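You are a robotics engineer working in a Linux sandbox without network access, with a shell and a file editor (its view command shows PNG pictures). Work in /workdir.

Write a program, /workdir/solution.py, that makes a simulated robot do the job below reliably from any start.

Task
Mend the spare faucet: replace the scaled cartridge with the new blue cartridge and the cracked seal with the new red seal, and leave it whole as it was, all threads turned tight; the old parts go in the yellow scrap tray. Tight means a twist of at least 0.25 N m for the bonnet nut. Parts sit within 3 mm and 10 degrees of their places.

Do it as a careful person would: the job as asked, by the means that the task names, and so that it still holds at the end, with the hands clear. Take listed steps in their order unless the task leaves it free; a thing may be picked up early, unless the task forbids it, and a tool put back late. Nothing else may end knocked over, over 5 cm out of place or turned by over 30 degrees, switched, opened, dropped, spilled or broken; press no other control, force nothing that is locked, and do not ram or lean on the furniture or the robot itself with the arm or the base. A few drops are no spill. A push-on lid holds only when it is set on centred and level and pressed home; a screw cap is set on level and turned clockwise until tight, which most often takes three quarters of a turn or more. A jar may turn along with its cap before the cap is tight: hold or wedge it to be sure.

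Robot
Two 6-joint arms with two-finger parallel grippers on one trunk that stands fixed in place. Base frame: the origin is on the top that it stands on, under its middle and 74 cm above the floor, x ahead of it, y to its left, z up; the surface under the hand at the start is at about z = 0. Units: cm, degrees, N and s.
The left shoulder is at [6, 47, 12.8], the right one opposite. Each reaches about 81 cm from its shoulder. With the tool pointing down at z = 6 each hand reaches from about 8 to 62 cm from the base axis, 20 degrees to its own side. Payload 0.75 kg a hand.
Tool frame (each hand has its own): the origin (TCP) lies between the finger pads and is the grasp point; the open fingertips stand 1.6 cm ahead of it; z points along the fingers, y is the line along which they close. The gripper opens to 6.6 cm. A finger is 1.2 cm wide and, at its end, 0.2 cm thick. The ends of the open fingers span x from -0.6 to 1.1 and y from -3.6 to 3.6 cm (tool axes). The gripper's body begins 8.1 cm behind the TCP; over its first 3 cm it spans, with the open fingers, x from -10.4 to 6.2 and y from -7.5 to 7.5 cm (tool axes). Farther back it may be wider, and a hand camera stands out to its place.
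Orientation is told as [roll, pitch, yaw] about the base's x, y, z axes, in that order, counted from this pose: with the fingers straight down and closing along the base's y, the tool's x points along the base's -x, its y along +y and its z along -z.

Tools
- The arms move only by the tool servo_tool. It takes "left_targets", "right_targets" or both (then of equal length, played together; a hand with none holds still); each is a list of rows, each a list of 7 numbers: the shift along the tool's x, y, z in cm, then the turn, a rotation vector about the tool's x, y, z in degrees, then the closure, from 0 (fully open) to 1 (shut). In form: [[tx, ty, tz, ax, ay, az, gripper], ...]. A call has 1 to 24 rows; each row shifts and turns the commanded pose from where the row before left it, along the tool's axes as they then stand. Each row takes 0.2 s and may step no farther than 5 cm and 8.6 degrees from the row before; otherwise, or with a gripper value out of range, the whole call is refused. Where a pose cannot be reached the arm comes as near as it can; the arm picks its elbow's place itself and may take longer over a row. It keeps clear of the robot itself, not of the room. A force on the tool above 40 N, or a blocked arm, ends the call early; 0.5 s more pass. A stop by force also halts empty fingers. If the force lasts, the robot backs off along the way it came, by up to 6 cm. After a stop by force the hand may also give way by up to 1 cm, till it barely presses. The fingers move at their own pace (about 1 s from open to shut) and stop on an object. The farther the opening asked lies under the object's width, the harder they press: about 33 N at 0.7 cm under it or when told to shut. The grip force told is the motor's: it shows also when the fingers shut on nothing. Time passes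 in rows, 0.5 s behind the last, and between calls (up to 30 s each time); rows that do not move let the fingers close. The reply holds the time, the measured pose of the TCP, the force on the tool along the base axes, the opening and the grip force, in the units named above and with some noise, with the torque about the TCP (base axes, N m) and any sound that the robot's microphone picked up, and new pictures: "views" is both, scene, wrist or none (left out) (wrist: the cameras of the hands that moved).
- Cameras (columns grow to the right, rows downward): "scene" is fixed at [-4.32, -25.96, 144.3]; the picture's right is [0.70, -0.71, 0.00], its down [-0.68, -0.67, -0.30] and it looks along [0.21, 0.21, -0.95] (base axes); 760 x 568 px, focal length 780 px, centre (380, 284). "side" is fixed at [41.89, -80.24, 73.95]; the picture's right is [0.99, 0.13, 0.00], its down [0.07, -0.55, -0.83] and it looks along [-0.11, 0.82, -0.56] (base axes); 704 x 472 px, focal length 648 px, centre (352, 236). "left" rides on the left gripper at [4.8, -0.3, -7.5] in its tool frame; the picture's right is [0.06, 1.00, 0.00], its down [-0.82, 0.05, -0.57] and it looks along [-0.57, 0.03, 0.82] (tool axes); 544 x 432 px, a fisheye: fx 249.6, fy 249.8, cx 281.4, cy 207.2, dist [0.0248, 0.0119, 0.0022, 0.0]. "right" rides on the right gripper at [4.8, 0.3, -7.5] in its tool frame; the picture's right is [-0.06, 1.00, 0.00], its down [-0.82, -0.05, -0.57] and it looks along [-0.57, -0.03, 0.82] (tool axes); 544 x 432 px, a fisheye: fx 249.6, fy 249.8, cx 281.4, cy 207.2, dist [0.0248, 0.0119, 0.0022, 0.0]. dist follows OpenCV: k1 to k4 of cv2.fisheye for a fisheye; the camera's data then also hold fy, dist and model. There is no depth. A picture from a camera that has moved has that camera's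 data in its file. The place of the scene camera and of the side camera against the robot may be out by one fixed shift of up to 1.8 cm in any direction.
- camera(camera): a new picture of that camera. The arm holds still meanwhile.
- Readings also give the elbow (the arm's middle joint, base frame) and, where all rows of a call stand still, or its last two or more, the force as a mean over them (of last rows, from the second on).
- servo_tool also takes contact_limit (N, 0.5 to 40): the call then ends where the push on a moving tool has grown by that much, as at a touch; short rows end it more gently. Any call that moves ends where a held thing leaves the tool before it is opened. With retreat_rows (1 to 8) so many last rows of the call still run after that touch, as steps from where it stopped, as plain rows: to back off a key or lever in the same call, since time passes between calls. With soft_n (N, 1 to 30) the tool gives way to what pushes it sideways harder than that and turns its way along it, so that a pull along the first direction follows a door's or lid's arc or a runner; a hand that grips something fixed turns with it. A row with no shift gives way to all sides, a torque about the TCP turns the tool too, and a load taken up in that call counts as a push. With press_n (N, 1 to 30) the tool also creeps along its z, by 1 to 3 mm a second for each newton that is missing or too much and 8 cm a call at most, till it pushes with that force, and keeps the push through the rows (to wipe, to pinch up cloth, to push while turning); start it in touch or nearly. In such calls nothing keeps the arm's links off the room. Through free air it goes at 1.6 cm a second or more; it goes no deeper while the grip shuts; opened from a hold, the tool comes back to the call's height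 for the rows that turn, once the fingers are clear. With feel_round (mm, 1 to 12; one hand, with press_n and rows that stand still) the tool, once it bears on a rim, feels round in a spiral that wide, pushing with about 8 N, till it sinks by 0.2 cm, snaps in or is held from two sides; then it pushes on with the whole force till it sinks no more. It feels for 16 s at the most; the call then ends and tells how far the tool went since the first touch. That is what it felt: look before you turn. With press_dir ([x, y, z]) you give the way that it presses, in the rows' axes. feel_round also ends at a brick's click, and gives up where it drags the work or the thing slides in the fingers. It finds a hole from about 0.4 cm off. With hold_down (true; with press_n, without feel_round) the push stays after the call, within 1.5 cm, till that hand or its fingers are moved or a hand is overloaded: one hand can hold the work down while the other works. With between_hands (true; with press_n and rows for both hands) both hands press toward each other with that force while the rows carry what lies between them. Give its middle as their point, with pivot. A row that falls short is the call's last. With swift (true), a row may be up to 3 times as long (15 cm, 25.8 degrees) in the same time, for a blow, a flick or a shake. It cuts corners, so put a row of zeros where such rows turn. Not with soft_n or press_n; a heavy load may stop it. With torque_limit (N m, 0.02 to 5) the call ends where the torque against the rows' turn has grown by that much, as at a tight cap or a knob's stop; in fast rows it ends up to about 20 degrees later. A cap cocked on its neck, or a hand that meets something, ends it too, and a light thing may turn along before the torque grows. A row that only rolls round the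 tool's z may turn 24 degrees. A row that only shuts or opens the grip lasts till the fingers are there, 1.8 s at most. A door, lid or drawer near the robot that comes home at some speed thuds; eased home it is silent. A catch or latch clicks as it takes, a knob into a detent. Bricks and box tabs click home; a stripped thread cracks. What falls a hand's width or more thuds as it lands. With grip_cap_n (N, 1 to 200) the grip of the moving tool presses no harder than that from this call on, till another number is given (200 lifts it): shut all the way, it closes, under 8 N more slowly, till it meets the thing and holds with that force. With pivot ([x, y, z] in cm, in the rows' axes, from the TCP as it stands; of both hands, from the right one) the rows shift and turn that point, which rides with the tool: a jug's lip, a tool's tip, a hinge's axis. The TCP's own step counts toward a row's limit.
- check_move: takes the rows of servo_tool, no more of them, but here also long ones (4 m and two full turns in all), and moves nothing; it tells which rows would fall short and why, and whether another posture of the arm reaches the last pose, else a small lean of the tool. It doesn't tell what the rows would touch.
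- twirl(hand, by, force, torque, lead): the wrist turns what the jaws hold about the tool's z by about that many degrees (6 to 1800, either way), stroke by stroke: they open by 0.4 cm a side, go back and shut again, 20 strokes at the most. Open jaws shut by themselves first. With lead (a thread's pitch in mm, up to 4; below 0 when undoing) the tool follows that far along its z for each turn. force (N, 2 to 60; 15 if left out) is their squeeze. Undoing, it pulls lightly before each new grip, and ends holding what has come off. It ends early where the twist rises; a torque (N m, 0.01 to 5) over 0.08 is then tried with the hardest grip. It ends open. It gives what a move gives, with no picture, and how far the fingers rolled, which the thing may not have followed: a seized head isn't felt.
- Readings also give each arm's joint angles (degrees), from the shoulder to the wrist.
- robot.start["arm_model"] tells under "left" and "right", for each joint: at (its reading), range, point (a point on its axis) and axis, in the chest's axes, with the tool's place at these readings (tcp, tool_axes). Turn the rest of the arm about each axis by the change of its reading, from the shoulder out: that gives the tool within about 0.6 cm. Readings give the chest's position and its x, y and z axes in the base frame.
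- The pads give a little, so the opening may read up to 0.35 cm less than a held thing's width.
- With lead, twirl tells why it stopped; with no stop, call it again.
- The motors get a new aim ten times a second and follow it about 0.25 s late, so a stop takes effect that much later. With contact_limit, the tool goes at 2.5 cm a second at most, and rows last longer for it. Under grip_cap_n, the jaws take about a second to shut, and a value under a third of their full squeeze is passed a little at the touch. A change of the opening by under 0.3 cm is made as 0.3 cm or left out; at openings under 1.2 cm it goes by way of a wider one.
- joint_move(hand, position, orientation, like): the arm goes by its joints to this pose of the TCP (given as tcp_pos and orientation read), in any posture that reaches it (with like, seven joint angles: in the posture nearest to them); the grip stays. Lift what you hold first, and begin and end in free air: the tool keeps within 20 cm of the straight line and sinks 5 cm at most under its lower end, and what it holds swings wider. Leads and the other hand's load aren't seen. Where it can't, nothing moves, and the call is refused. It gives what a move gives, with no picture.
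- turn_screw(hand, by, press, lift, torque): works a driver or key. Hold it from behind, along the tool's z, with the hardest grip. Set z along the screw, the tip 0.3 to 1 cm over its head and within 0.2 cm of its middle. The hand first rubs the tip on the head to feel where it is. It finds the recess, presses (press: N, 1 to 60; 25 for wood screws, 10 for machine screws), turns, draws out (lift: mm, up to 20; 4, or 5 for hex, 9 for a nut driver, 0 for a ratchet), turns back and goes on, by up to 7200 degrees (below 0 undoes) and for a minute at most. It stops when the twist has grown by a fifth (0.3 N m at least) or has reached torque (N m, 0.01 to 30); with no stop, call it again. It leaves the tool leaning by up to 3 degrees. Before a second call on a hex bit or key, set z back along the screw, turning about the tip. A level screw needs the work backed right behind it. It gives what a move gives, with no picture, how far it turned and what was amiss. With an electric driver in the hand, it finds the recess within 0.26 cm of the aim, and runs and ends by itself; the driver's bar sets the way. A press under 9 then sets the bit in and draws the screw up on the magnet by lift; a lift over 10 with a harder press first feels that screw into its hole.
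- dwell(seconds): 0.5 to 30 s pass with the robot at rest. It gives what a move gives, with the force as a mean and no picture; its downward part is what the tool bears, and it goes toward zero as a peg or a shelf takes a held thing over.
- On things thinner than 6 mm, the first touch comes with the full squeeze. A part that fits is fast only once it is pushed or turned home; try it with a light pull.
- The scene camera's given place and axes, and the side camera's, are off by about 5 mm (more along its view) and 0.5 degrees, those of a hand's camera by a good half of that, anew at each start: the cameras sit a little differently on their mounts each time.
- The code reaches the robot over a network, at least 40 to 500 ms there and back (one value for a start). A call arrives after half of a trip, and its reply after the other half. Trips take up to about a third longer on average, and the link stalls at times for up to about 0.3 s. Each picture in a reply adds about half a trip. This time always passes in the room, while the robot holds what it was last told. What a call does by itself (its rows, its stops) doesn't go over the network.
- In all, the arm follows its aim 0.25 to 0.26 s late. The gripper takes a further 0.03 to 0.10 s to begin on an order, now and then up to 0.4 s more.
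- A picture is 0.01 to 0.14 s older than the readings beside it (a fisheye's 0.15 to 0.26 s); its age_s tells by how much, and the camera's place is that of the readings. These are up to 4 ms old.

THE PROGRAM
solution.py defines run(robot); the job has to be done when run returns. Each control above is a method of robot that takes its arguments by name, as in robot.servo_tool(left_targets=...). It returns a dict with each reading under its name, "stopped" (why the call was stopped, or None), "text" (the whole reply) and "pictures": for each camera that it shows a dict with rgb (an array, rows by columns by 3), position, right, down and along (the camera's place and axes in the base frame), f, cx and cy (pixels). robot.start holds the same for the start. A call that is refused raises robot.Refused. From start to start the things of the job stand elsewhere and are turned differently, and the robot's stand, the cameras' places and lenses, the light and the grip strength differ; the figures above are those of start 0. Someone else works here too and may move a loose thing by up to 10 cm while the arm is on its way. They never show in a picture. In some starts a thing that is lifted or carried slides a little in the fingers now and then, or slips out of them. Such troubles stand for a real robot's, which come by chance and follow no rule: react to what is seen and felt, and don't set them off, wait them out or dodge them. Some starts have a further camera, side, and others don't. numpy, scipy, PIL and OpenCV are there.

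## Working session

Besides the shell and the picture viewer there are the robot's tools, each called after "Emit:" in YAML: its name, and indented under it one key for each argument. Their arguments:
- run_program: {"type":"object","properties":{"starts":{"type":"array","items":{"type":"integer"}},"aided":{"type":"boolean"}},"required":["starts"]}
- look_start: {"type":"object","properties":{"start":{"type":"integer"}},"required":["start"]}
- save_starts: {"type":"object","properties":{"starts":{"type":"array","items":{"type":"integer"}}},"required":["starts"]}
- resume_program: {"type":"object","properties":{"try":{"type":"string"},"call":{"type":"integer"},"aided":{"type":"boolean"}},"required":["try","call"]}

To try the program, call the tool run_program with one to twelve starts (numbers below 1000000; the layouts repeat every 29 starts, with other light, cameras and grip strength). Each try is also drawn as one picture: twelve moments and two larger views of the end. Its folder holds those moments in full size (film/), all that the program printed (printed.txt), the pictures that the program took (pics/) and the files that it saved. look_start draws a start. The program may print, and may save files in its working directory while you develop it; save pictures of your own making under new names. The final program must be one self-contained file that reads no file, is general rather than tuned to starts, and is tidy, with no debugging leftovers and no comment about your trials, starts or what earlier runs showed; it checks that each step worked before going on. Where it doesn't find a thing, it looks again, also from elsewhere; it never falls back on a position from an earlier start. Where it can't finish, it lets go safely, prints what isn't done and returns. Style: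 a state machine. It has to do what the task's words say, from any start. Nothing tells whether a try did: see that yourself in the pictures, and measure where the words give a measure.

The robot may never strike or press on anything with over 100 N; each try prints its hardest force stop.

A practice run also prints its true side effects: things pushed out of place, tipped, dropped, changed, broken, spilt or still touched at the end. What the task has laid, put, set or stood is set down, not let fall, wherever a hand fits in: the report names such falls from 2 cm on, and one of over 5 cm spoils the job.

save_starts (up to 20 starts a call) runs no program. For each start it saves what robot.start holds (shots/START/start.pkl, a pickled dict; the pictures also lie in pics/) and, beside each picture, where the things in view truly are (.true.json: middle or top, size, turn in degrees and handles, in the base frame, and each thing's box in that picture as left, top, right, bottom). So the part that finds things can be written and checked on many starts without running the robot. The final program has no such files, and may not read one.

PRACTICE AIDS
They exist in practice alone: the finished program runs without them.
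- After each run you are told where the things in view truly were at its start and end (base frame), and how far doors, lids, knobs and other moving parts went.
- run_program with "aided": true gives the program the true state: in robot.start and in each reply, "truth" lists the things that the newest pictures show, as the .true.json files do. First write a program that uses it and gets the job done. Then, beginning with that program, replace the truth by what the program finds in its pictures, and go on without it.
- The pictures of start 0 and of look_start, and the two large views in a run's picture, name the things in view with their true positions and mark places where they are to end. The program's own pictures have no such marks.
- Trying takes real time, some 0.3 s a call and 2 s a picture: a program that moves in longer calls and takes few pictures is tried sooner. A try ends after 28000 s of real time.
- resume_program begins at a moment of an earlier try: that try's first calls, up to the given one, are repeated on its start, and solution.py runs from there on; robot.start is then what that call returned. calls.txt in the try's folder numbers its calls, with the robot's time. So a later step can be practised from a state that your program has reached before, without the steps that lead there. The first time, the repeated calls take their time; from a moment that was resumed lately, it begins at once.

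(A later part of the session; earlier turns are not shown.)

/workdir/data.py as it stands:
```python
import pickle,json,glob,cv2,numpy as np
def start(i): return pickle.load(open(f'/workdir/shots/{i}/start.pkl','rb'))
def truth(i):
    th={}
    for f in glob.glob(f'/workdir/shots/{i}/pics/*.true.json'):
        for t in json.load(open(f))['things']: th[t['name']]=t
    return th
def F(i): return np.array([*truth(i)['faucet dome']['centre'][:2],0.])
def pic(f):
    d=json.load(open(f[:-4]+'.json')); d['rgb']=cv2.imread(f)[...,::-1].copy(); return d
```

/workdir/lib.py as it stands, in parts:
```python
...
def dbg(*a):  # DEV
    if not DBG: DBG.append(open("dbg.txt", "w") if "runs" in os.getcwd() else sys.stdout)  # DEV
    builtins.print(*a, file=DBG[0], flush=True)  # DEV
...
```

```bash
cd /workdir; cat dev_head.py dev_tail.py ed.py; cat fake.py
```

```text
import pickle, time, traceback, sys, os, builtins  # DEV
LOG, DBG, NCALL, TRUE, FRAME = [], [], [0], {}, [np.zeros(3)]  # DEV
np.set_printoptions(precision=2, suppress=True, linewidth=220)  # DEV
START = int(os.getcwd().split("start")[-1].split("_")[0]) if "runs" in os.getcwd() else 0  # DEV
def dbg(*a):  # DEV
    if not DBG: DBG.append(open("dbg.txt", "w") if "runs" in os.getcwd() else sys.stdout)  # DEV
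    builtins.print(*a, file=DBG[0], flush=True)  # DEV
def learn(r):  # DEV
    things = [t for t in r.get("truth") or [] if "centre" in t]  # DEV
    if not TRUE and things: FRAME[0] = np.array([*[t for t in things if t["name"] == "faucet dome"][0]["centre"][:2], 0.0])  # DEV
    for t in TRUE.values(): t["new"] = False  # DEV
    for t in things: TRUE[t["name"]] = dict(t, c=np.array(t["centre"]) - FRAME[0], new=True)  # DEV
def truth_faucet():  # DEV
    b = TRUE.get("spare faucet body")  # DEV
    return "T %s %d" % ((b["c"] + rot_z(b["yaw"] + 90) @ [1.5, 0, 0])[:2], b["yaw"] + 90) if b else ""  # DEV
def truth_part(part):  # DEV
    key = {"new cartridge": "blue cart", "new seal": "red seal"}.get(part.name, part.name)  # DEV
    for n, t in TRUE.items():  # DEV
        if key in n:  # DEV
            p = t["c"] - rot_z(t["yaw"] + 90) @ [0.15 * ("cart" in n) - 3.15 * ("lever" in n), 0, 0]; p[2] = t["foot_top_z"][0]  # DEV
            return "T%s %s %d/%d" % ("" if t["new"] else "(old)", p, wrap(t["yaw"] + 90), t["tilt"])  # DEV
    return ""  # DEV
def logged(arm, rows, options):  # DEV
    r = arm.reply; NCALL[0] += 1  # DEV
    if r.get("pictures"): learn(r)  # DEV
    LOG.append(("call", arm.side, rows, options, {k: v for k, v in r.items() if k != "pictures"}, tuple(arm.pose())))  # DEV
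    text = [l[:170] for l in r["text"].split("\n") if ("out of reach" in l or not l.startswith(("left_", "right_", "chest", "t:", "stops so far", "left joints", "right joints")))]  # DEV
    if text: dbg("   TEXT #%d" % NCALL[0], text)  # DEV
def logged_picture(arm, r):  # DEV
    NCALL[0] += 1; learn(r); return r  # DEV
def logged_look(arm, view, picture):  # DEV
    b = arm.bench  # DEV
    LOG.append(("look", arm.side, picture, dict(n=NCALL[0], t=arm.reply["t"], w=arm.width, camera=tuple(view.pose), mount=tuple(arm.mount), faucet=tuple(b.faucet), marks=view.marks, truth=copy.deepcopy(TRUE), parts={p.name: (p.where, p.pose and tuple(p.pose)) for p in b.parts})))  # DEV
def note(tag, arm):  # DEV
    pose = arm.pose(); r = arm.reply; s = arm.side  # DEV
    dbg("==", tag, "t", r["t"], "#%d" % NCALL[0], s[0], pose.p, "h%d l%d" % (pose.yaw, 180 - pose.tilt), "w", arm.width, "F", r[s + "_wrist_force"], r[s + "_ft_torque"][2])  # DEV
    LOG.append(("note", tag))  # DEV
def dump(robot):  # DEV
    pickle.dump((robot.start, LOG), open("log.pkl", "wb"))  # DEV
def entered(job, state):
    dbg("######", state, job.visits[state], "t", max([h.reply["t"] for h in job.hands.values()], default=0), "#%d" % NCALL[0])
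    LOG.append(("note", "state " + state))
_run = run
def run(robot):
    learn(robot.start)
    try:
        _run(robot)
    except Exception:
        dbg(traceback.format_exc()); print(traceback.format_exc()[-200:])
    dump(robot)
def sub(f,a,b,n=1):
    f='/workdir/src/'+f if '/' not in f else f
    s=open(f).read(); assert s.count(a)>=1,(f,a); assert n==0 or s.count(a)==1,('ambiguous',f,a); open(f,'w').write(s.replace(a,b))
"""Kinematic stand-in with perfect sight, for dry runs: catches crashes, unreachable poses, lack of room, bad rows."""
import numpy as np, os, sys, json, importlib.util, io, time, traceback
from scipy.spatial.transform import Rotation as Rot
import data
class Refused(Exception): pass
class Fake:
    Refused=Refused
    def __init__(s,i,L,seed=None):
        s.L=L; s.start=data.start(i); T=data.truth(i); s.F=data.F(i); s.notes=[]
        s.kin={h:L.Kinematics(s.start,h) for h in ('left','right')}; s.q={h:s.kin[h].home.copy() for h in s.kin}
        s.c={h:s.kin[h].forward(s.q[h])[0] for h in s.kin}; s.w={h:6.6 for h in s.kin}; s.t=0; s.n=0; s.pics=0
        s.b=b=L.Bench(); b.tray.where,b.tray.pose='loose',L.upright(8,20.5,.87); b.seal.where,b.seal.pose='loose',L.upright(-4,-24,1.7)
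        c=[t for n,t in T.items() if 'blue cart' in n][0]; p=np.array(c['centre'])-s.F; s.rng=np.random.RandomState(seed or 0); s.seed=seed
        b.cartridge.where='loose'
        yaw=c['yaw']+90 if seed is None else s.rng.uniform(0,360)
        b.cartridge.pose=L.upright(p[0],p[1],c['foot_top_z'][0],yaw) if c['tilt']<5 else L.Pose(p+[3.75,0,0],L.rot_z(180)@L.rot_y(90)@L.rot_z(70))
        s.held={h:None for h in s.kin}; s.turns=0.; s.heard=''; s.takes=0; s.drop=((seed//10)%100,seed%10) if (seed or 0)>=1000 else None
    def tool(s,h): return s.kin[h].forward(s.q[h])[0].plus(-s.F)
    def world(s,part):
        if part.where=='hand': return s.tool([h for h in s.held if s.held[h] is part][0])@part.pose
        return s.b.pose_of(part)
    def twin(s,part): return [p for p in s.b.parts if p.name==part.name][0]
    def rep(s,views=None,stopped=None):
        r=dict(s.start); r['t']=round(s.t,1); r['text']=s.heard; s.heard=''; r['stopped']=stopped; s.n+=1
        for h in s.kin:
            p,R=s.kin[h].forward(s.q[h])[0]; r[h+'_tcp_pos']=list(p); r[h+'_orientation']=list(Rot.from_matrix(R@np.diag([-1,1,-1])).as_euler('xyz',degrees=True))
            r[h+'_joint angles']=list(np.degrees(np.insert(s.q[h],2,0))); r[h+'_width']=s.w[h]
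        s.pics+=bool(views); return r
    def say(s,*a):
        a=' '.join(str(x) for x in a)
        if not s.notes or s.notes[-1][:22]!=a[:22]: s.notes.append(a); s.L.dbg('!!!',a)
    def lands(s,part):
        if part.where=='loose' and min(abs(part.pose.tilt-t) for t in (0,11,90,180))>4: s.say('TILTED',part.name,part.pose.tilt)
        if part.where=='loose': part.pose=part.pose.plus((s.floor(part,part.pose)-part.pose.place(part.solid.edges[:,:3])[:,2].min())*s.L.UP)
    def floor(s,part,pose):
        if np.hypot(*pose.p[:2])<1.5: return 10.9 if part is s.b.nut else part.seat
        return s.b.ground(pose.place(part.middle),part)
    def servo_tool(s,left_targets=None,right_targets=None,views=None,**k):
        L,b=s.L,s.b; h,rows=('left',left_targets) if left_targets else ('right',right_targets); stopped=None
        assert 1<=len(rows)<=24; json.dumps([rows,k])
        if k.get('press_n',0)>20: s.heard='heard: snap'
        for r in rows:
            assert np.linalg.norm(r[:3])<=5 and np.linalg.norm(r[3:6])<=(24 if r[3]==r[4]==0 else 8.6) and 0<=r[6]<=1,r
            s.c[h]=goal=s.c[h]@L.Pose(np.array(r[:3]),L.rot(np.radians(r[3:6]))); part=s.held[h]; s.t+=.2
            if part and r[6]<.99:
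                pose=s.world(part); s.held[h]=None; on=np.hypot(*pose.p[:2])<1; low=pose.place(part.points)[:,2].min()-s.floor(part,pose)
                if low>.4: s.say('dropped',part.name,low)
                if on and part.symmetry and abs(L.wrap(pose.yaw))>8: s.say('WRONG YAW',part.name,pose.yaw)
                part.where,part.pose=('faucet',L.upright(z=pose.p[2])) if on else ('loose',pose); s.lands(part); part=None
            if part is b.nut and np.hypot(*s.world(part).p[:2])<1 and s.world(part).p[2]<11 and abs(r[5])>.5 and r[3]==0:
                s.turns=min(s.turns-r[5]/360,4.4)
                if s.turns<0 and 'torque_limit' in k: s.turns=0; stopped='torque'; s.c[h]=s.kin[h].forward(s.q[h])[0]; break
                part.pose=(s.tool(h).inverse()@s.world(part).at_height(10.3+s.turns*.6/4.4))
            elif part:
                pose=goal.plus(-s.F)@part.pose; low=pose.place(part.points)[:,2].min()-s.floor(part,pose)
                if part is b.nut and s.turns<4.39: goal=goal.at_height(s.tool(h).p[2])
                elif low<0: goal=goal.plus(-low*L.UP)
            s.q[h],m=s.kin[h].inverse(goal,s.q[h]); lim=s.kin[h].limits
            if m>0.5 or s.q[h][0]>np.radians(76) or (s.q[h]<lim[:,0]).any() or (s.q[h]>lim[:,1]).any(): s.say('short',h,round(m,2),(goal.p-s.F).round(1),np.degrees(s.q[h]).round())
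            if abs(np.degrees(s.q[h][4]))<7: s.say('singular',h,(goal.p-s.F).round(1),np.degrees(s.q[h]).round())
            t=s.tool(h)
            if not part:
                s.w[h]=6.6*(1-r[6])
                if r[6]>.99:
                    best=[]
                    for p in b.parts[:-1]:
                        if p.where in('faucet','loose'):
                            x,y,z=t.local(b.pose_of(p).place(p.solid.edges[:,:3])).T; m=(z<1.62)&(z>-1.1)&(x>-.16-.2*(1.62-z))&(x<.876+.075*(1.62-z))&(abs(y)<3.3)
                            if m.sum()>2: best.append((round(np.ptp(y[m]),2),-b.parts.index(p),p))
                    if best: w,_,p=max(best); p.pose,p.where=t.inverse()@b.pose_of(p),'hand'; s.held[h]=p; s.w[h]=w-.06; s.takes+=1
            elif s.drop and s.takes==s.drop[0] and s.world(part).p[2]>5 and np.hypot(*s.world(part).p[:2])>9:
                st=part.stances(); st=st[s.drop[1]%len(st)]; c=s.world(part).p; things=b.obstacles()
                for _ in range(300):
                    q=c+s.rng.uniform(-9,9,3); pose=L.upright(q[0],q[1],b.ground(q),s.rng.uniform(0,360))@st
                    if np.linalg.norm(pose.place(part.points)[:,None,:2]-things[:,:2],axis=-1).min()>1 and not L.inside(L.SLAB,q,-2): break
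                part.where,part.pose=('loose',pose); s.held[h]=None; s.w[h]=0; s.drop=None; s.say('SLIP',part.name,pose.p.round(),round(pose.tilt)); s.c[h]=s.kin[h].forward(s.q[h])[0]; stopped='left the tool'; break
            for p in b.at('loose')+b.at('faucet')+[None]:
                pts=b.pose_of(p).place(p.points) if p else np.vstack([L.BODY.edges[::29,:3],L.SLAB_RIM[0]])
                near=np.abs(t.local(pts)[:,1])<s.w[h]/2+.25; near&=t.local(pts)[:,2]>-5
                if (~near).any() and L.clearance(t,s.w[h],pts[~near])<.01 and not (p and p.where=='faucet' and np.hypot(*t.p[:2])<1.5): s.say('hand hits',p.name if p else 'body',t.p.round(1))
                if part and np.hypot(*s.world(part).p[:2])>.6 and np.linalg.norm(s.world(part).place(part.points)[:,None]-pts,axis=-1).min()<.3 and not (p is b.tray and b.in_tray(s.world(part).p,1.5)): s.say('load hits',p.name if p else 'body',t.p.round(1))
            if (t.place(L.HAND_BODY)@[1,0,-.35]).max()>19.5: s.say('leaflet',t.p.round(1),(t.place(L.HAND_BODY)@[1,0,-.35]).max())
            if t.place(np.vstack([L.HAND_CORNERS,L.FINGERTIPS*[1,.5,1]]))[:,2].min()<-.1: s.say('floor',t.p.round(1))
        s.t+=0.6+.2*bool(views); return s.rep(views,stopped)
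    def camera(s,camera): s.t+=0.3; return s.rep(True)
    def check_move(s,**k):
        s.t+=.2; rows=list(k.values())[0]; assert len(rows)<=24; return dict(text='fine')
def load(i,seed):
    sp=importlib.util.spec_from_file_location('sol',os.environ.get('SOL','/workdir/solution.py')); L=importlib.util.module_from_spec(sp); sp.loader.exec_module(L)
    L.Arm.FRICTION=np.zeros(6)+1e-4; L.dump=lambda r:None; f=Fake(i,L,seed); L.START=1; B=L.Bench
    class V:
        def __init__(s,p=None): s.pose=L.upright(); s.marks=np.ones(3)*50
        def posed(s,p): return s
    L.View=V; L.find_board=lambda v:(L.upright(*f.F),.9); L.Arm.look=lambda s,p=None:V(); L.logged=lambda *a:None
    B.sight_faucet=lambda s,v,c=None:True
    def loose(s,v,part,slack=.5):
        t=f.twin(part); w=f.world(t)
        if np.linalg.norm(w.p-part.pose.p)>1.5: return False
        part.pose=part.pose.plus(w.p-part.pose.p); return True
    B.sight_loose=loose
    def held(s,v,arm): arm.held.pose=L.Pose(f.twin(arm.held).pose.p,arm.held.pose.R)
    B.sight_held=held
    B.sight_lug=lambda s,v,pose:.5*round(np.cos(np.radians(pose.yaw-f.world(f.b.cartridge).yaw)))
    B.gauge=lambda s,v,part,*a,**k:(f.world(f.twin(part)).p[2],.6*(np.hypot(*f.world(f.twin(part)).p[:2])<1))
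    B.tinted_spots=lambda s,v,part:[f.world(f.twin(part)).place(L.UP*2)]
    def search(s,v,part,c,r):
        w=f.world(f.twin(part)); ok=L.level_length(w.place(part.middle)-c)<r+.5
        return (w@L.upright(yaw=-90*(w.yaw%360//90)) if part.symmetry==90 and w.tilt<5 else w),.6*ok
    B.search=search
    def tray(s,v): s.tray.where,s.tray.pose='loose',f.b.tray.pose; return True
    B.search_tray=tray
    return L,f
def one(a):
    i,seed=(int(a),None) if ':' not in a else [int(x) for x in a.split(':')]
    L,f=load(i,seed); out=io.StringIO(); L.DBG[:]=[out]; t0=time.process_time(); so=sys.stdout; sys.stdout=pr=io.StringIO()
    L.run(f); sys.stdout=so; open('/tmp/fake_%s.txt'%a,'w').write(out.getvalue())
    park=[l.split('[')[1].split(']')[0].split()[:2]+[l.split('] ')[1].split()[0]] for l in out.getvalue().splitlines() if l.startswith('== down')]
    return '@@ %s t %.0f calls %d pics %d cpu %.0f | %s | %s | %s'%(a,f.t,f.n,f.pics,time.process_time()-t0,' '.join('%.0f,%.0f%s'%(float(x),float(y),h) for x,y,h in park),pr.getvalue().strip().replace('\n',' / ')[-330:].replace('The faucet is mended.','OK'),f.notes[:5] or '')
if __name__=='__main__':
    os.environ['OMP_NUM_THREADS']='1'
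    from multiprocessing import Pool
    for r in Pool(min(os.cpu_count(),8)).imap(one,sys.argv[1:]): print(r,flush=True)
```

```bash
cd /workdir && cat lg.py calls.py; ls; ls runs | tail -30
```

```text
"""loader for the new log format"""
import pickle, numpy as np, sys
np.set_printoptions(precision=2, suppress=True, linewidth=220)
def load(run):
    return pickle.load(open(f"/workdir/runs/{run}/log.pkl","rb"))
def section(log, name, nth=1):
    out, on, k = [], False, 0
    for e in log:
        if e[0]=="note" and e[1].startswith("state "):
            on = False
            if e[1]=="state "+name:
                k += 1; on = (k==nth or nth==0)
        if on: out.append(e)
    return out
def looks(log):
    state=""
    for e in log:
        if e[0]=="note" and e[1].startswith("state "): state=e[1][6:]
        if e[0]=="look": yield state, e[1], e[2], e[3]
def sheet(items, cols=3, scale=1.0, name="pics/m.png"):
    import cv2
    ims=[]
    for tag,rgb in items:
        im=cv2.resize(np.ascontiguousarray(np.asarray(rgb,np.uint8)[...,::-1]),None,fx=scale,fy=scale,interpolation=cv2.INTER_AREA if scale<1 else cv2.INTER_CUBIC)
        cv2.putText(im,tag,(3,14),0,0.45,(255,0,255),1); ims.append(im)
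    while len(ims)%cols: ims.append(np.zeros_like(ims[0]))
    cv2.imwrite("/workdir/"+name,np.vstack([np.hstack(ims[k:k+cols]) for k in range(0,len(ims),cols)]))
def bench_at(info):
    import lib
    b=lib.Bench(); b.faucet=lib.Pose(*info["faucet"])
    for p in b.parts:
        w,pose=info["parts"][p.name]; p.where,p.pose=w,(lib.Pose(*pose) if pose else None)
    return b
def view_at(pic,info):
    import lib
    v=lib.View(pic); v.mask_hand(lib.Pose(*info["mount"]),info["w"]); v.pose=lib.Pose(*info["camera"]); v.marks=info["marks"]; return v
from lg import *
def show(run,t0,t1):
    st,log=load(run)
    for e in log:
        if e[0]=="call" and t0<=e[4]["t"]<=t1:
            r=e[4]; rows=np.array(e[2]); s=e[1]
            print("%.1f"%r["t"], s[0], len(rows), rows[:,:3].sum(0), "%.0f"%rows[:,5].sum(), "cl %.2f"%rows[-1,6], {k:v for k,v in e[3].items() if k not in("views","press_dir")}, "q",np.array(r[s+"_joint angles"])[[0,1,3,4,5,6]], e[5][0], "w", r[s+"_width"], r[s+"_wrist_force"], r[s+"_ft_torque"][2], (r["stopped"] or "")[:70])
if __name__=="__main__": show(sys.argv[1],float(sys.argv[2]),float(sys.argv[3]))
__pycache__
board.py
build.py
bundle.py
calib.py
calls.py
data.py
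dev_head.py
dev_tail.py
dims.pkl
dims.py
dims2.pkl
e1.py
e2.py
e3.py
e4.py
e5.py
e6.py
ed.py
exp1.py
exp2.py
exp3.py
exp4.py
fake.py
fing.py
fr.py
kin.py
lg.py
lib.py
logs.py
mont.py
old
pics
plot.py
runs
shots
show.sh
solution.py
src
start0
t1.py
t10.py
t11.py
t12.py
t13.py
t14.py
t15.py
t2.py
t3.py
t4.py
t5.py
t6.py
t7.py
vis.py
007_start6
007_start7
008_start0
008_start15
008_start17
008_start2
008_start20
008_start23
008_start26
008_start3
008_start4
008_start6
008_start8
008_start9
009_start0
009_start2
009_start3
009_start4
010_start0
010_start11
010_start13
010_start15
010_start16
010_start18
010_start2
010_start21
010_start28
010_start4
010_start8
010_start9
```

```bash
cd /workdir && cat > /tmp/h.py <<'E'
import glob,re,collections
import numpy as np
D=collections.defaultdict(list)
for f in sorted(glob.glob('runs/010_*/dbg.txt')):
    st=''
    for l in open(f):
        if l.startswith('######'): st=l.split()[1]
        m=re.match(r'  held (.*?) (\d\.\d\d) \[(.*?)\]',l)
        if m:
            p=np.array(m[3].split(),float); near=np.hypot(*p[:2])<1
            D[(st,m[1],'on z<%d'%(2*(p[2]//2)+2) if near else 'off')].append(float(m[2]))
for k,v in D.items(): print(k,len(v),np.round(np.percentile(v,[0,10,50,100]),2))
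E
python3 /tmp/h.py; grep -n "######\|TROUBLE" runs/010_start8/dbg.txt | head -40
```

```text
('lever_off', 'lever', 'on z<18') 12 [0.47 0.49 0.53 0.62]
('lever_off', 'lever', 'off') 11 [0.47 0.49 0.53 0.64]
('dome_off', 'dome', 'on z<18') 12 [0.57 0.58 0.62 0.67]
('dome_off', 'dome', 'off') 12 [0.57 0.61 0.64 0.68]
('nut_off', 'bonnet nut', 'on z<12') 36 [0.63 0.64 0.7  0.76]
('nut_off', 'bonnet nut', 'on z<18') 12 [0.62 0.65 0.7  0.74]
('nut_off', 'bonnet nut', 'off') 12 [0.53 0.58 0.68 0.83]
('scrap_seal', 'cracked seal', 'on z<14') 8 [0.41 0.48 0.54 0.65]
('scrap_seal', 'cracked seal', 'on z<18') 11 [0.52 0.56 0.59 0.69]
('scrap_seal', 'cracked seal', 'off') 10 [0.6  0.6  0.65 0.74]
('scrap_cartridge', 'scaled cartridge', 'on z<12') 9 [0.59 0.62 0.69 0.75]
('scrap_cartridge', 'scaled cartridge', 'off') 11 [0.46 0.53 0.66 0.74]
('fit_cartridge', 'new cartridge', 'off') 38 [0.39 0.42 0.68 0.79]
('fit_cartridge', 'new cartridge', 'on z<12') 34 [0.59 0.62 0.67 0.74]
('fit_cartridge', 'new cartridge', 'on z<10') 11 [0.57 0.57 0.63 0.72]
('fit_seal', 'new seal', 'off') 34 [0.08 0.17 0.58 0.75]
('fit_seal', 'new seal', 'on z<18') 17 [0.26 0.48 0.6  0.66]
('fit_seal', 'new seal', 'on z<14') 37 [0.   0.3  0.59 0.75]
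('fit_seal', 'new seal', 'on z<12') 1 [0.31 0.31 0.31 0.31]
('scrap_seal', 'cracked seal', 'on z<16') 3 [0.54 0.56 0.62 0.64]
('nut_on', 'bonnet nut', 'off') 18 [0.52 0.59 0.68 0.75]
('nut_on', 'bonnet nut', 'on z<18') 12 [0.61 0.64 0.7  0.77]
('nut_on', 'bonnet nut', 'on z<14') 14 [0.61 0.64 0.72 0.76]
('nut_on', 'bonnet nut', 'on z<12') 28 [0.59 0.65 0.7  0.8 ]
('dome_on', 'dome', 'off') 35 [0.06 0.15 0.63 0.69]
('dome_on', 'dome', 'on z<18') 9 [0.08 0.08 0.63 0.69]
('dome_on', 'dome', 'on z<14') 23 [0.04 0.09 0.61 0.67]
('dome_on', 'dome', 'on z<12') 8 [0.17 0.21 0.68 0.75]
('lever_on', 'lever', 'off') 22 [0.45 0.47 0.52 0.59]
('lever_on', 'lever', 'on z<18') 15 [0.44 0.47 0.55 0.62]
('lever_on', 'lever', 'on z<16') 7 [0.47 0.51 0.54 0.58]
('scrap_cartridge', 'scaled cartridge', 'on z<14') 2 [0.65 0.65 0.66 0.66]
('fit_cartridge', 'new cartridge', 'on z<14') 1 [0.73 0.73 0.73 0.73]
('fit_seal', 'new seal', 'on z<16') 3 [0.52 0.54 0.61 0.7 ]
('dome_on', 'dome', 'on z<10') 2 [0.43 0.45 0.55 0.66]
1:###### survey 1 t 0 #0
15:###### lever_off 1 t 5.6 #3
39:###### dome_off 1 t 26.4 #17
63:###### undo_nut 1 t 48.2 #31
100:###### nut_off 1 t 121.1 #67
127:###### scrap_seal 1 t 142.6 #83
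171:TROUBLE scrap_seal the cracked seal does not come off alone
172:###### scrap_seal 2 t 180.6 #120
224:###### scrap_cartridge 1 t 222.9 #160
251:###### fit_cartridge 1 t 246.2 #177
356:###### fit_seal 1 t 347.9 #243
411:###### nut_on 1 t 381.4 #271
442:###### tighten_nut 1 t 409.7 #289
490:###### dome_on 1 t 515.4 #337
560:TROUBLE dome_on the dome does not go onto the faucet
561:###### dome_on 2 t 557.1 #374
631:TROUBLE dome_on the left hand was held up
632:###### dome_on 3 t 608.3 #416
638:TROUBLE dome_on the left hand was held up
639:###### dome_on 4 t 612.5 #420
646:TROUBLE dome_on the left hand was held up
647:###### dome_on 5 t 617.8 #425
660:TROUBLE dome_on the left hand was held up
661:###### dome_on 6 t 631.1 #436
666:TROUBLE dome_on the left hand was held up
667:###### dome_on 7 t 634.7 #439
672:TROUBLE dome_on the left hand was held up
```

```bash
cd /workdir && cat > /tmp/h.py <<'E'
import glob,re,collections
import numpy as np
D=collections.defaultdict(list)
for f in sorted(glob.glob('runs/010_*/dbg.txt')):
    st=''
    for l in open(f):
        if l.startswith('######'): st=l.split()[1]
        m=re.match(r'  gauge (.*?) (\d\.\d\d) \[(.*?)\] tilt (\S+) T\S* \[(.*?)\]',l)
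        if m:
            p=np.array(m[3].split(),float); t=np.array(m[5].split(),float)
            D[(st,m[1])].append((float(m[2]),p[2]-t[2]))
        m=re.match(r'  faucet (\d\.\d\d)',l)
        if m: D[(st,'faucet')].append((float(m[1]),0))
for k,v in D.items():
    v=np.array(v); print(k,len(v),np.round(np.percentile(v[:,0],[0,10,50,100]),2), np.round(np.percentile(v[:,1],[0,10,50,90,100]),2) if k[1]!='faucet' else '')
E
python3 /tmp/h.py; grep -h "gauge new cart\|gauge lever\|gauge dome" runs/010_*/dbg.txt
```

```text
('lever_off', 'faucet') 24 [0.42 0.42 0.47 0.57] 
('dome_off', 'faucet') 27 [0.38 0.54 0.6  0.67] 
('undo_nut', 'faucet') 84 [0.35 0.41 0.49 0.67] 
('undo_nut', 'bonnet nut') 72 [0.5  0.59 0.64 0.72] [-0.13 -0.06  0.    0.04  0.06]
('nut_off', 'faucet') 51 [0.36 0.45 0.52 0.68] 
('scrap_seal', 'faucet') 71 [0.37 0.41 0.46 0.63] 
('scrap_seal', 'scaled cartridge') 11 [0.45 0.5  0.58 0.62] [-0.1  -0.1  -0.08 -0.05 -0.04]
('scrap_cartridge', 'faucet') 22 [0.54 0.61 0.68 0.79] 
('fit_cartridge', 'faucet') 68 [0.39 0.48 0.58 0.71] 
('fit_cartridge', 'new cartridge') 11 [0.5  0.6  0.69 0.75] [-0.07 -0.06 -0.04 -0.01  0.01]
('fit_seal', 'faucet') 94 [0.05 0.16 0.47 0.6 ] 
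('fit_seal', 'new seal') 11 [0.3  0.35 0.6  0.68] [-0.08 -0.01  0.1   0.42  1.2 ]
('nut_on', 'faucet') 63 [0.36 0.43 0.51 0.62] 
('tighten_nut', 'faucet') 80 [0.1  0.39 0.48 0.64] 
('tighten_nut', 'bonnet nut') 64 [0.06 0.58 0.63 0.76] [-0.86 -0.01  0.02  0.06  0.1 ]
('dome_on', 'faucet') 92 [0.4  0.47 0.58 0.71] 
('dome_on', 'dome') 8 [0.53 0.57 0.67 0.75] [-0.03 -0.02  0.02  0.06  0.09]
('lever_on', 'faucet') 52 [0.24 0.3  0.4  0.64] 
('lever_on', 'lever') 8 [0.38 0.39 0.42 0.48] [0.01 0.02 0.05 0.09 0.14]
('dome_off', 'dome') 1 [0.76 0.76 0.76 0.76] [-0.01 -0.01 -0.01 -0.01 -0.01]
('scrap_seal', 'cracked seal') 8 [0.37 0.38 0.39 0.6 ] [-0.4  -0.39  0.32  0.35  0.36]
('nut_off', 'bonnet nut') 1 [0.69 0.69 0.69 0.69] [0.03 0.03 0.03 0.03 0.03]
  gauge new cartridge 0.60 [0.02 0.02 8.49] tilt 0.1 T [0.05 0.1  8.5 ] 1/0
  gauge new cartridge 0.75 [0.04 0.02 8.46] tilt 0.5 T [0.05 0.1  8.5 ] 0/0
  gauge dome 0.69 [-0.    0.04  9.99] tilt 0.4 T [0.  0.  9.9] -2/0
  gauge lever 0.44 [ 0.03  0.01 14.63] tilt 0.4 T [ 0.05 -0.01 14.6 ] -2/0
  gauge new cartridge 0.63 [-0.    0.03  8.43] tilt 0.1 T [0.05 0.   8.5 ] -1/0
  gauge dome 0.53 [-0.01  0.    9.87] tilt 0.1 T [ 0.  -0.1  9.9] 18/0
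  gauge lever 0.48 [ 0.01  0.02 14.63] tilt 0.4 T [ 0.05 -0.05 14.6 ] -1/0
  gauge new cartridge 0.75 [-0.   -0.    8.51] tilt 0.7 T [-0.05 -0.1   8.5 ] 0/0
  gauge dome 0.74 [-0.01 -0.01  9.92] tilt 0.1 T [0.2 0.6 9.9] 9/0
  gauge lever 0.42 [ 0.02 -0.03 14.61] tilt 0.4 T [ 0.14  0.57 14.6 ] 5/0
  gauge dome 0.76 [ 0.03 -0.01  9.99] tilt 0.3 T [ 0.  0. 10.] 5/0
  gauge new cartridge 0.70 [0.03 0.01 8.47] tilt 0.2 T [0.05 0.1  8.5 ] 0/0
  gauge new cartridge 0.69 [0.02 0.04 8.44] tilt 0.2 T [0.05 0.1  8.5 ] 0/0
  gauge dome 0.65 [0.01 0.   9.93] tilt 0.3 T [ 1.7 -5.   9.9] -10/0
  gauge lever 0.43 [ 0.02  0.02 14.66] tilt 0.3 T [ 1.7  -4.93 14.6 ] -23/0
  gauge new cartridge 0.66 [0.04 0.01 8.44] tilt 0.2 T [ 0.15 -0.1   8.5 ] -1/0
  gauge dome 0.59 [ 0.   -0.01  9.89] tilt 0.1 T [ 0.1 -0.1  9.9] -9/0
  gauge lever 0.44 [ 0.06  0.02 14.65] tilt 0.7 T [ 0.14 -0.12 14.6 ] -4/0
  gauge new cartridge 0.66 [0.02 0.02 8.46] tilt 0.2 T [0.05 0.1  8.5 ] 0/0
  gauge dome 0.75 [-0.01  0.01  9.95] tilt 0.2 T [0.  0.2 9.9] -2/0
  gauge lever 0.40 [ 0.01  0.   14.64] tilt 0.3 T [ 0.05  0.15 14.6 ] -1/0
  gauge new cartridge 0.71 [0.04 0.04 8.45] tilt 0.5 T [0.05 0.1  8.5 ] 1/0
  gauge dome 0.71 [ 0.   -0.01  9.93] tilt 0.3 T [-0.8  1.9  9.9] 7/0
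  gauge lever 0.42 [-0.   -0.03 14.67] tilt 0.4 T [-0.76  1.87 14.6 ] 5/0
  gauge new cartridge 0.72 [0.03 0.03 8.44] tilt 0.3 T [0.35 0.59 8.5 ] 2/0
  gauge new cartridge 0.50 [-0.01 -0.    8.49] tilt 0.2 T [0.05 0.1  8.5 ] 0/0
  gauge dome 0.65 [-0.   -0.01  9.89] tilt 0.2 T [0.3 0.8 9.9] 1/0
  gauge lever 0.38 [-0.    0.04 14.74] tilt 0.7 T [ 0.34  0.82 14.6 ] 4/0
```

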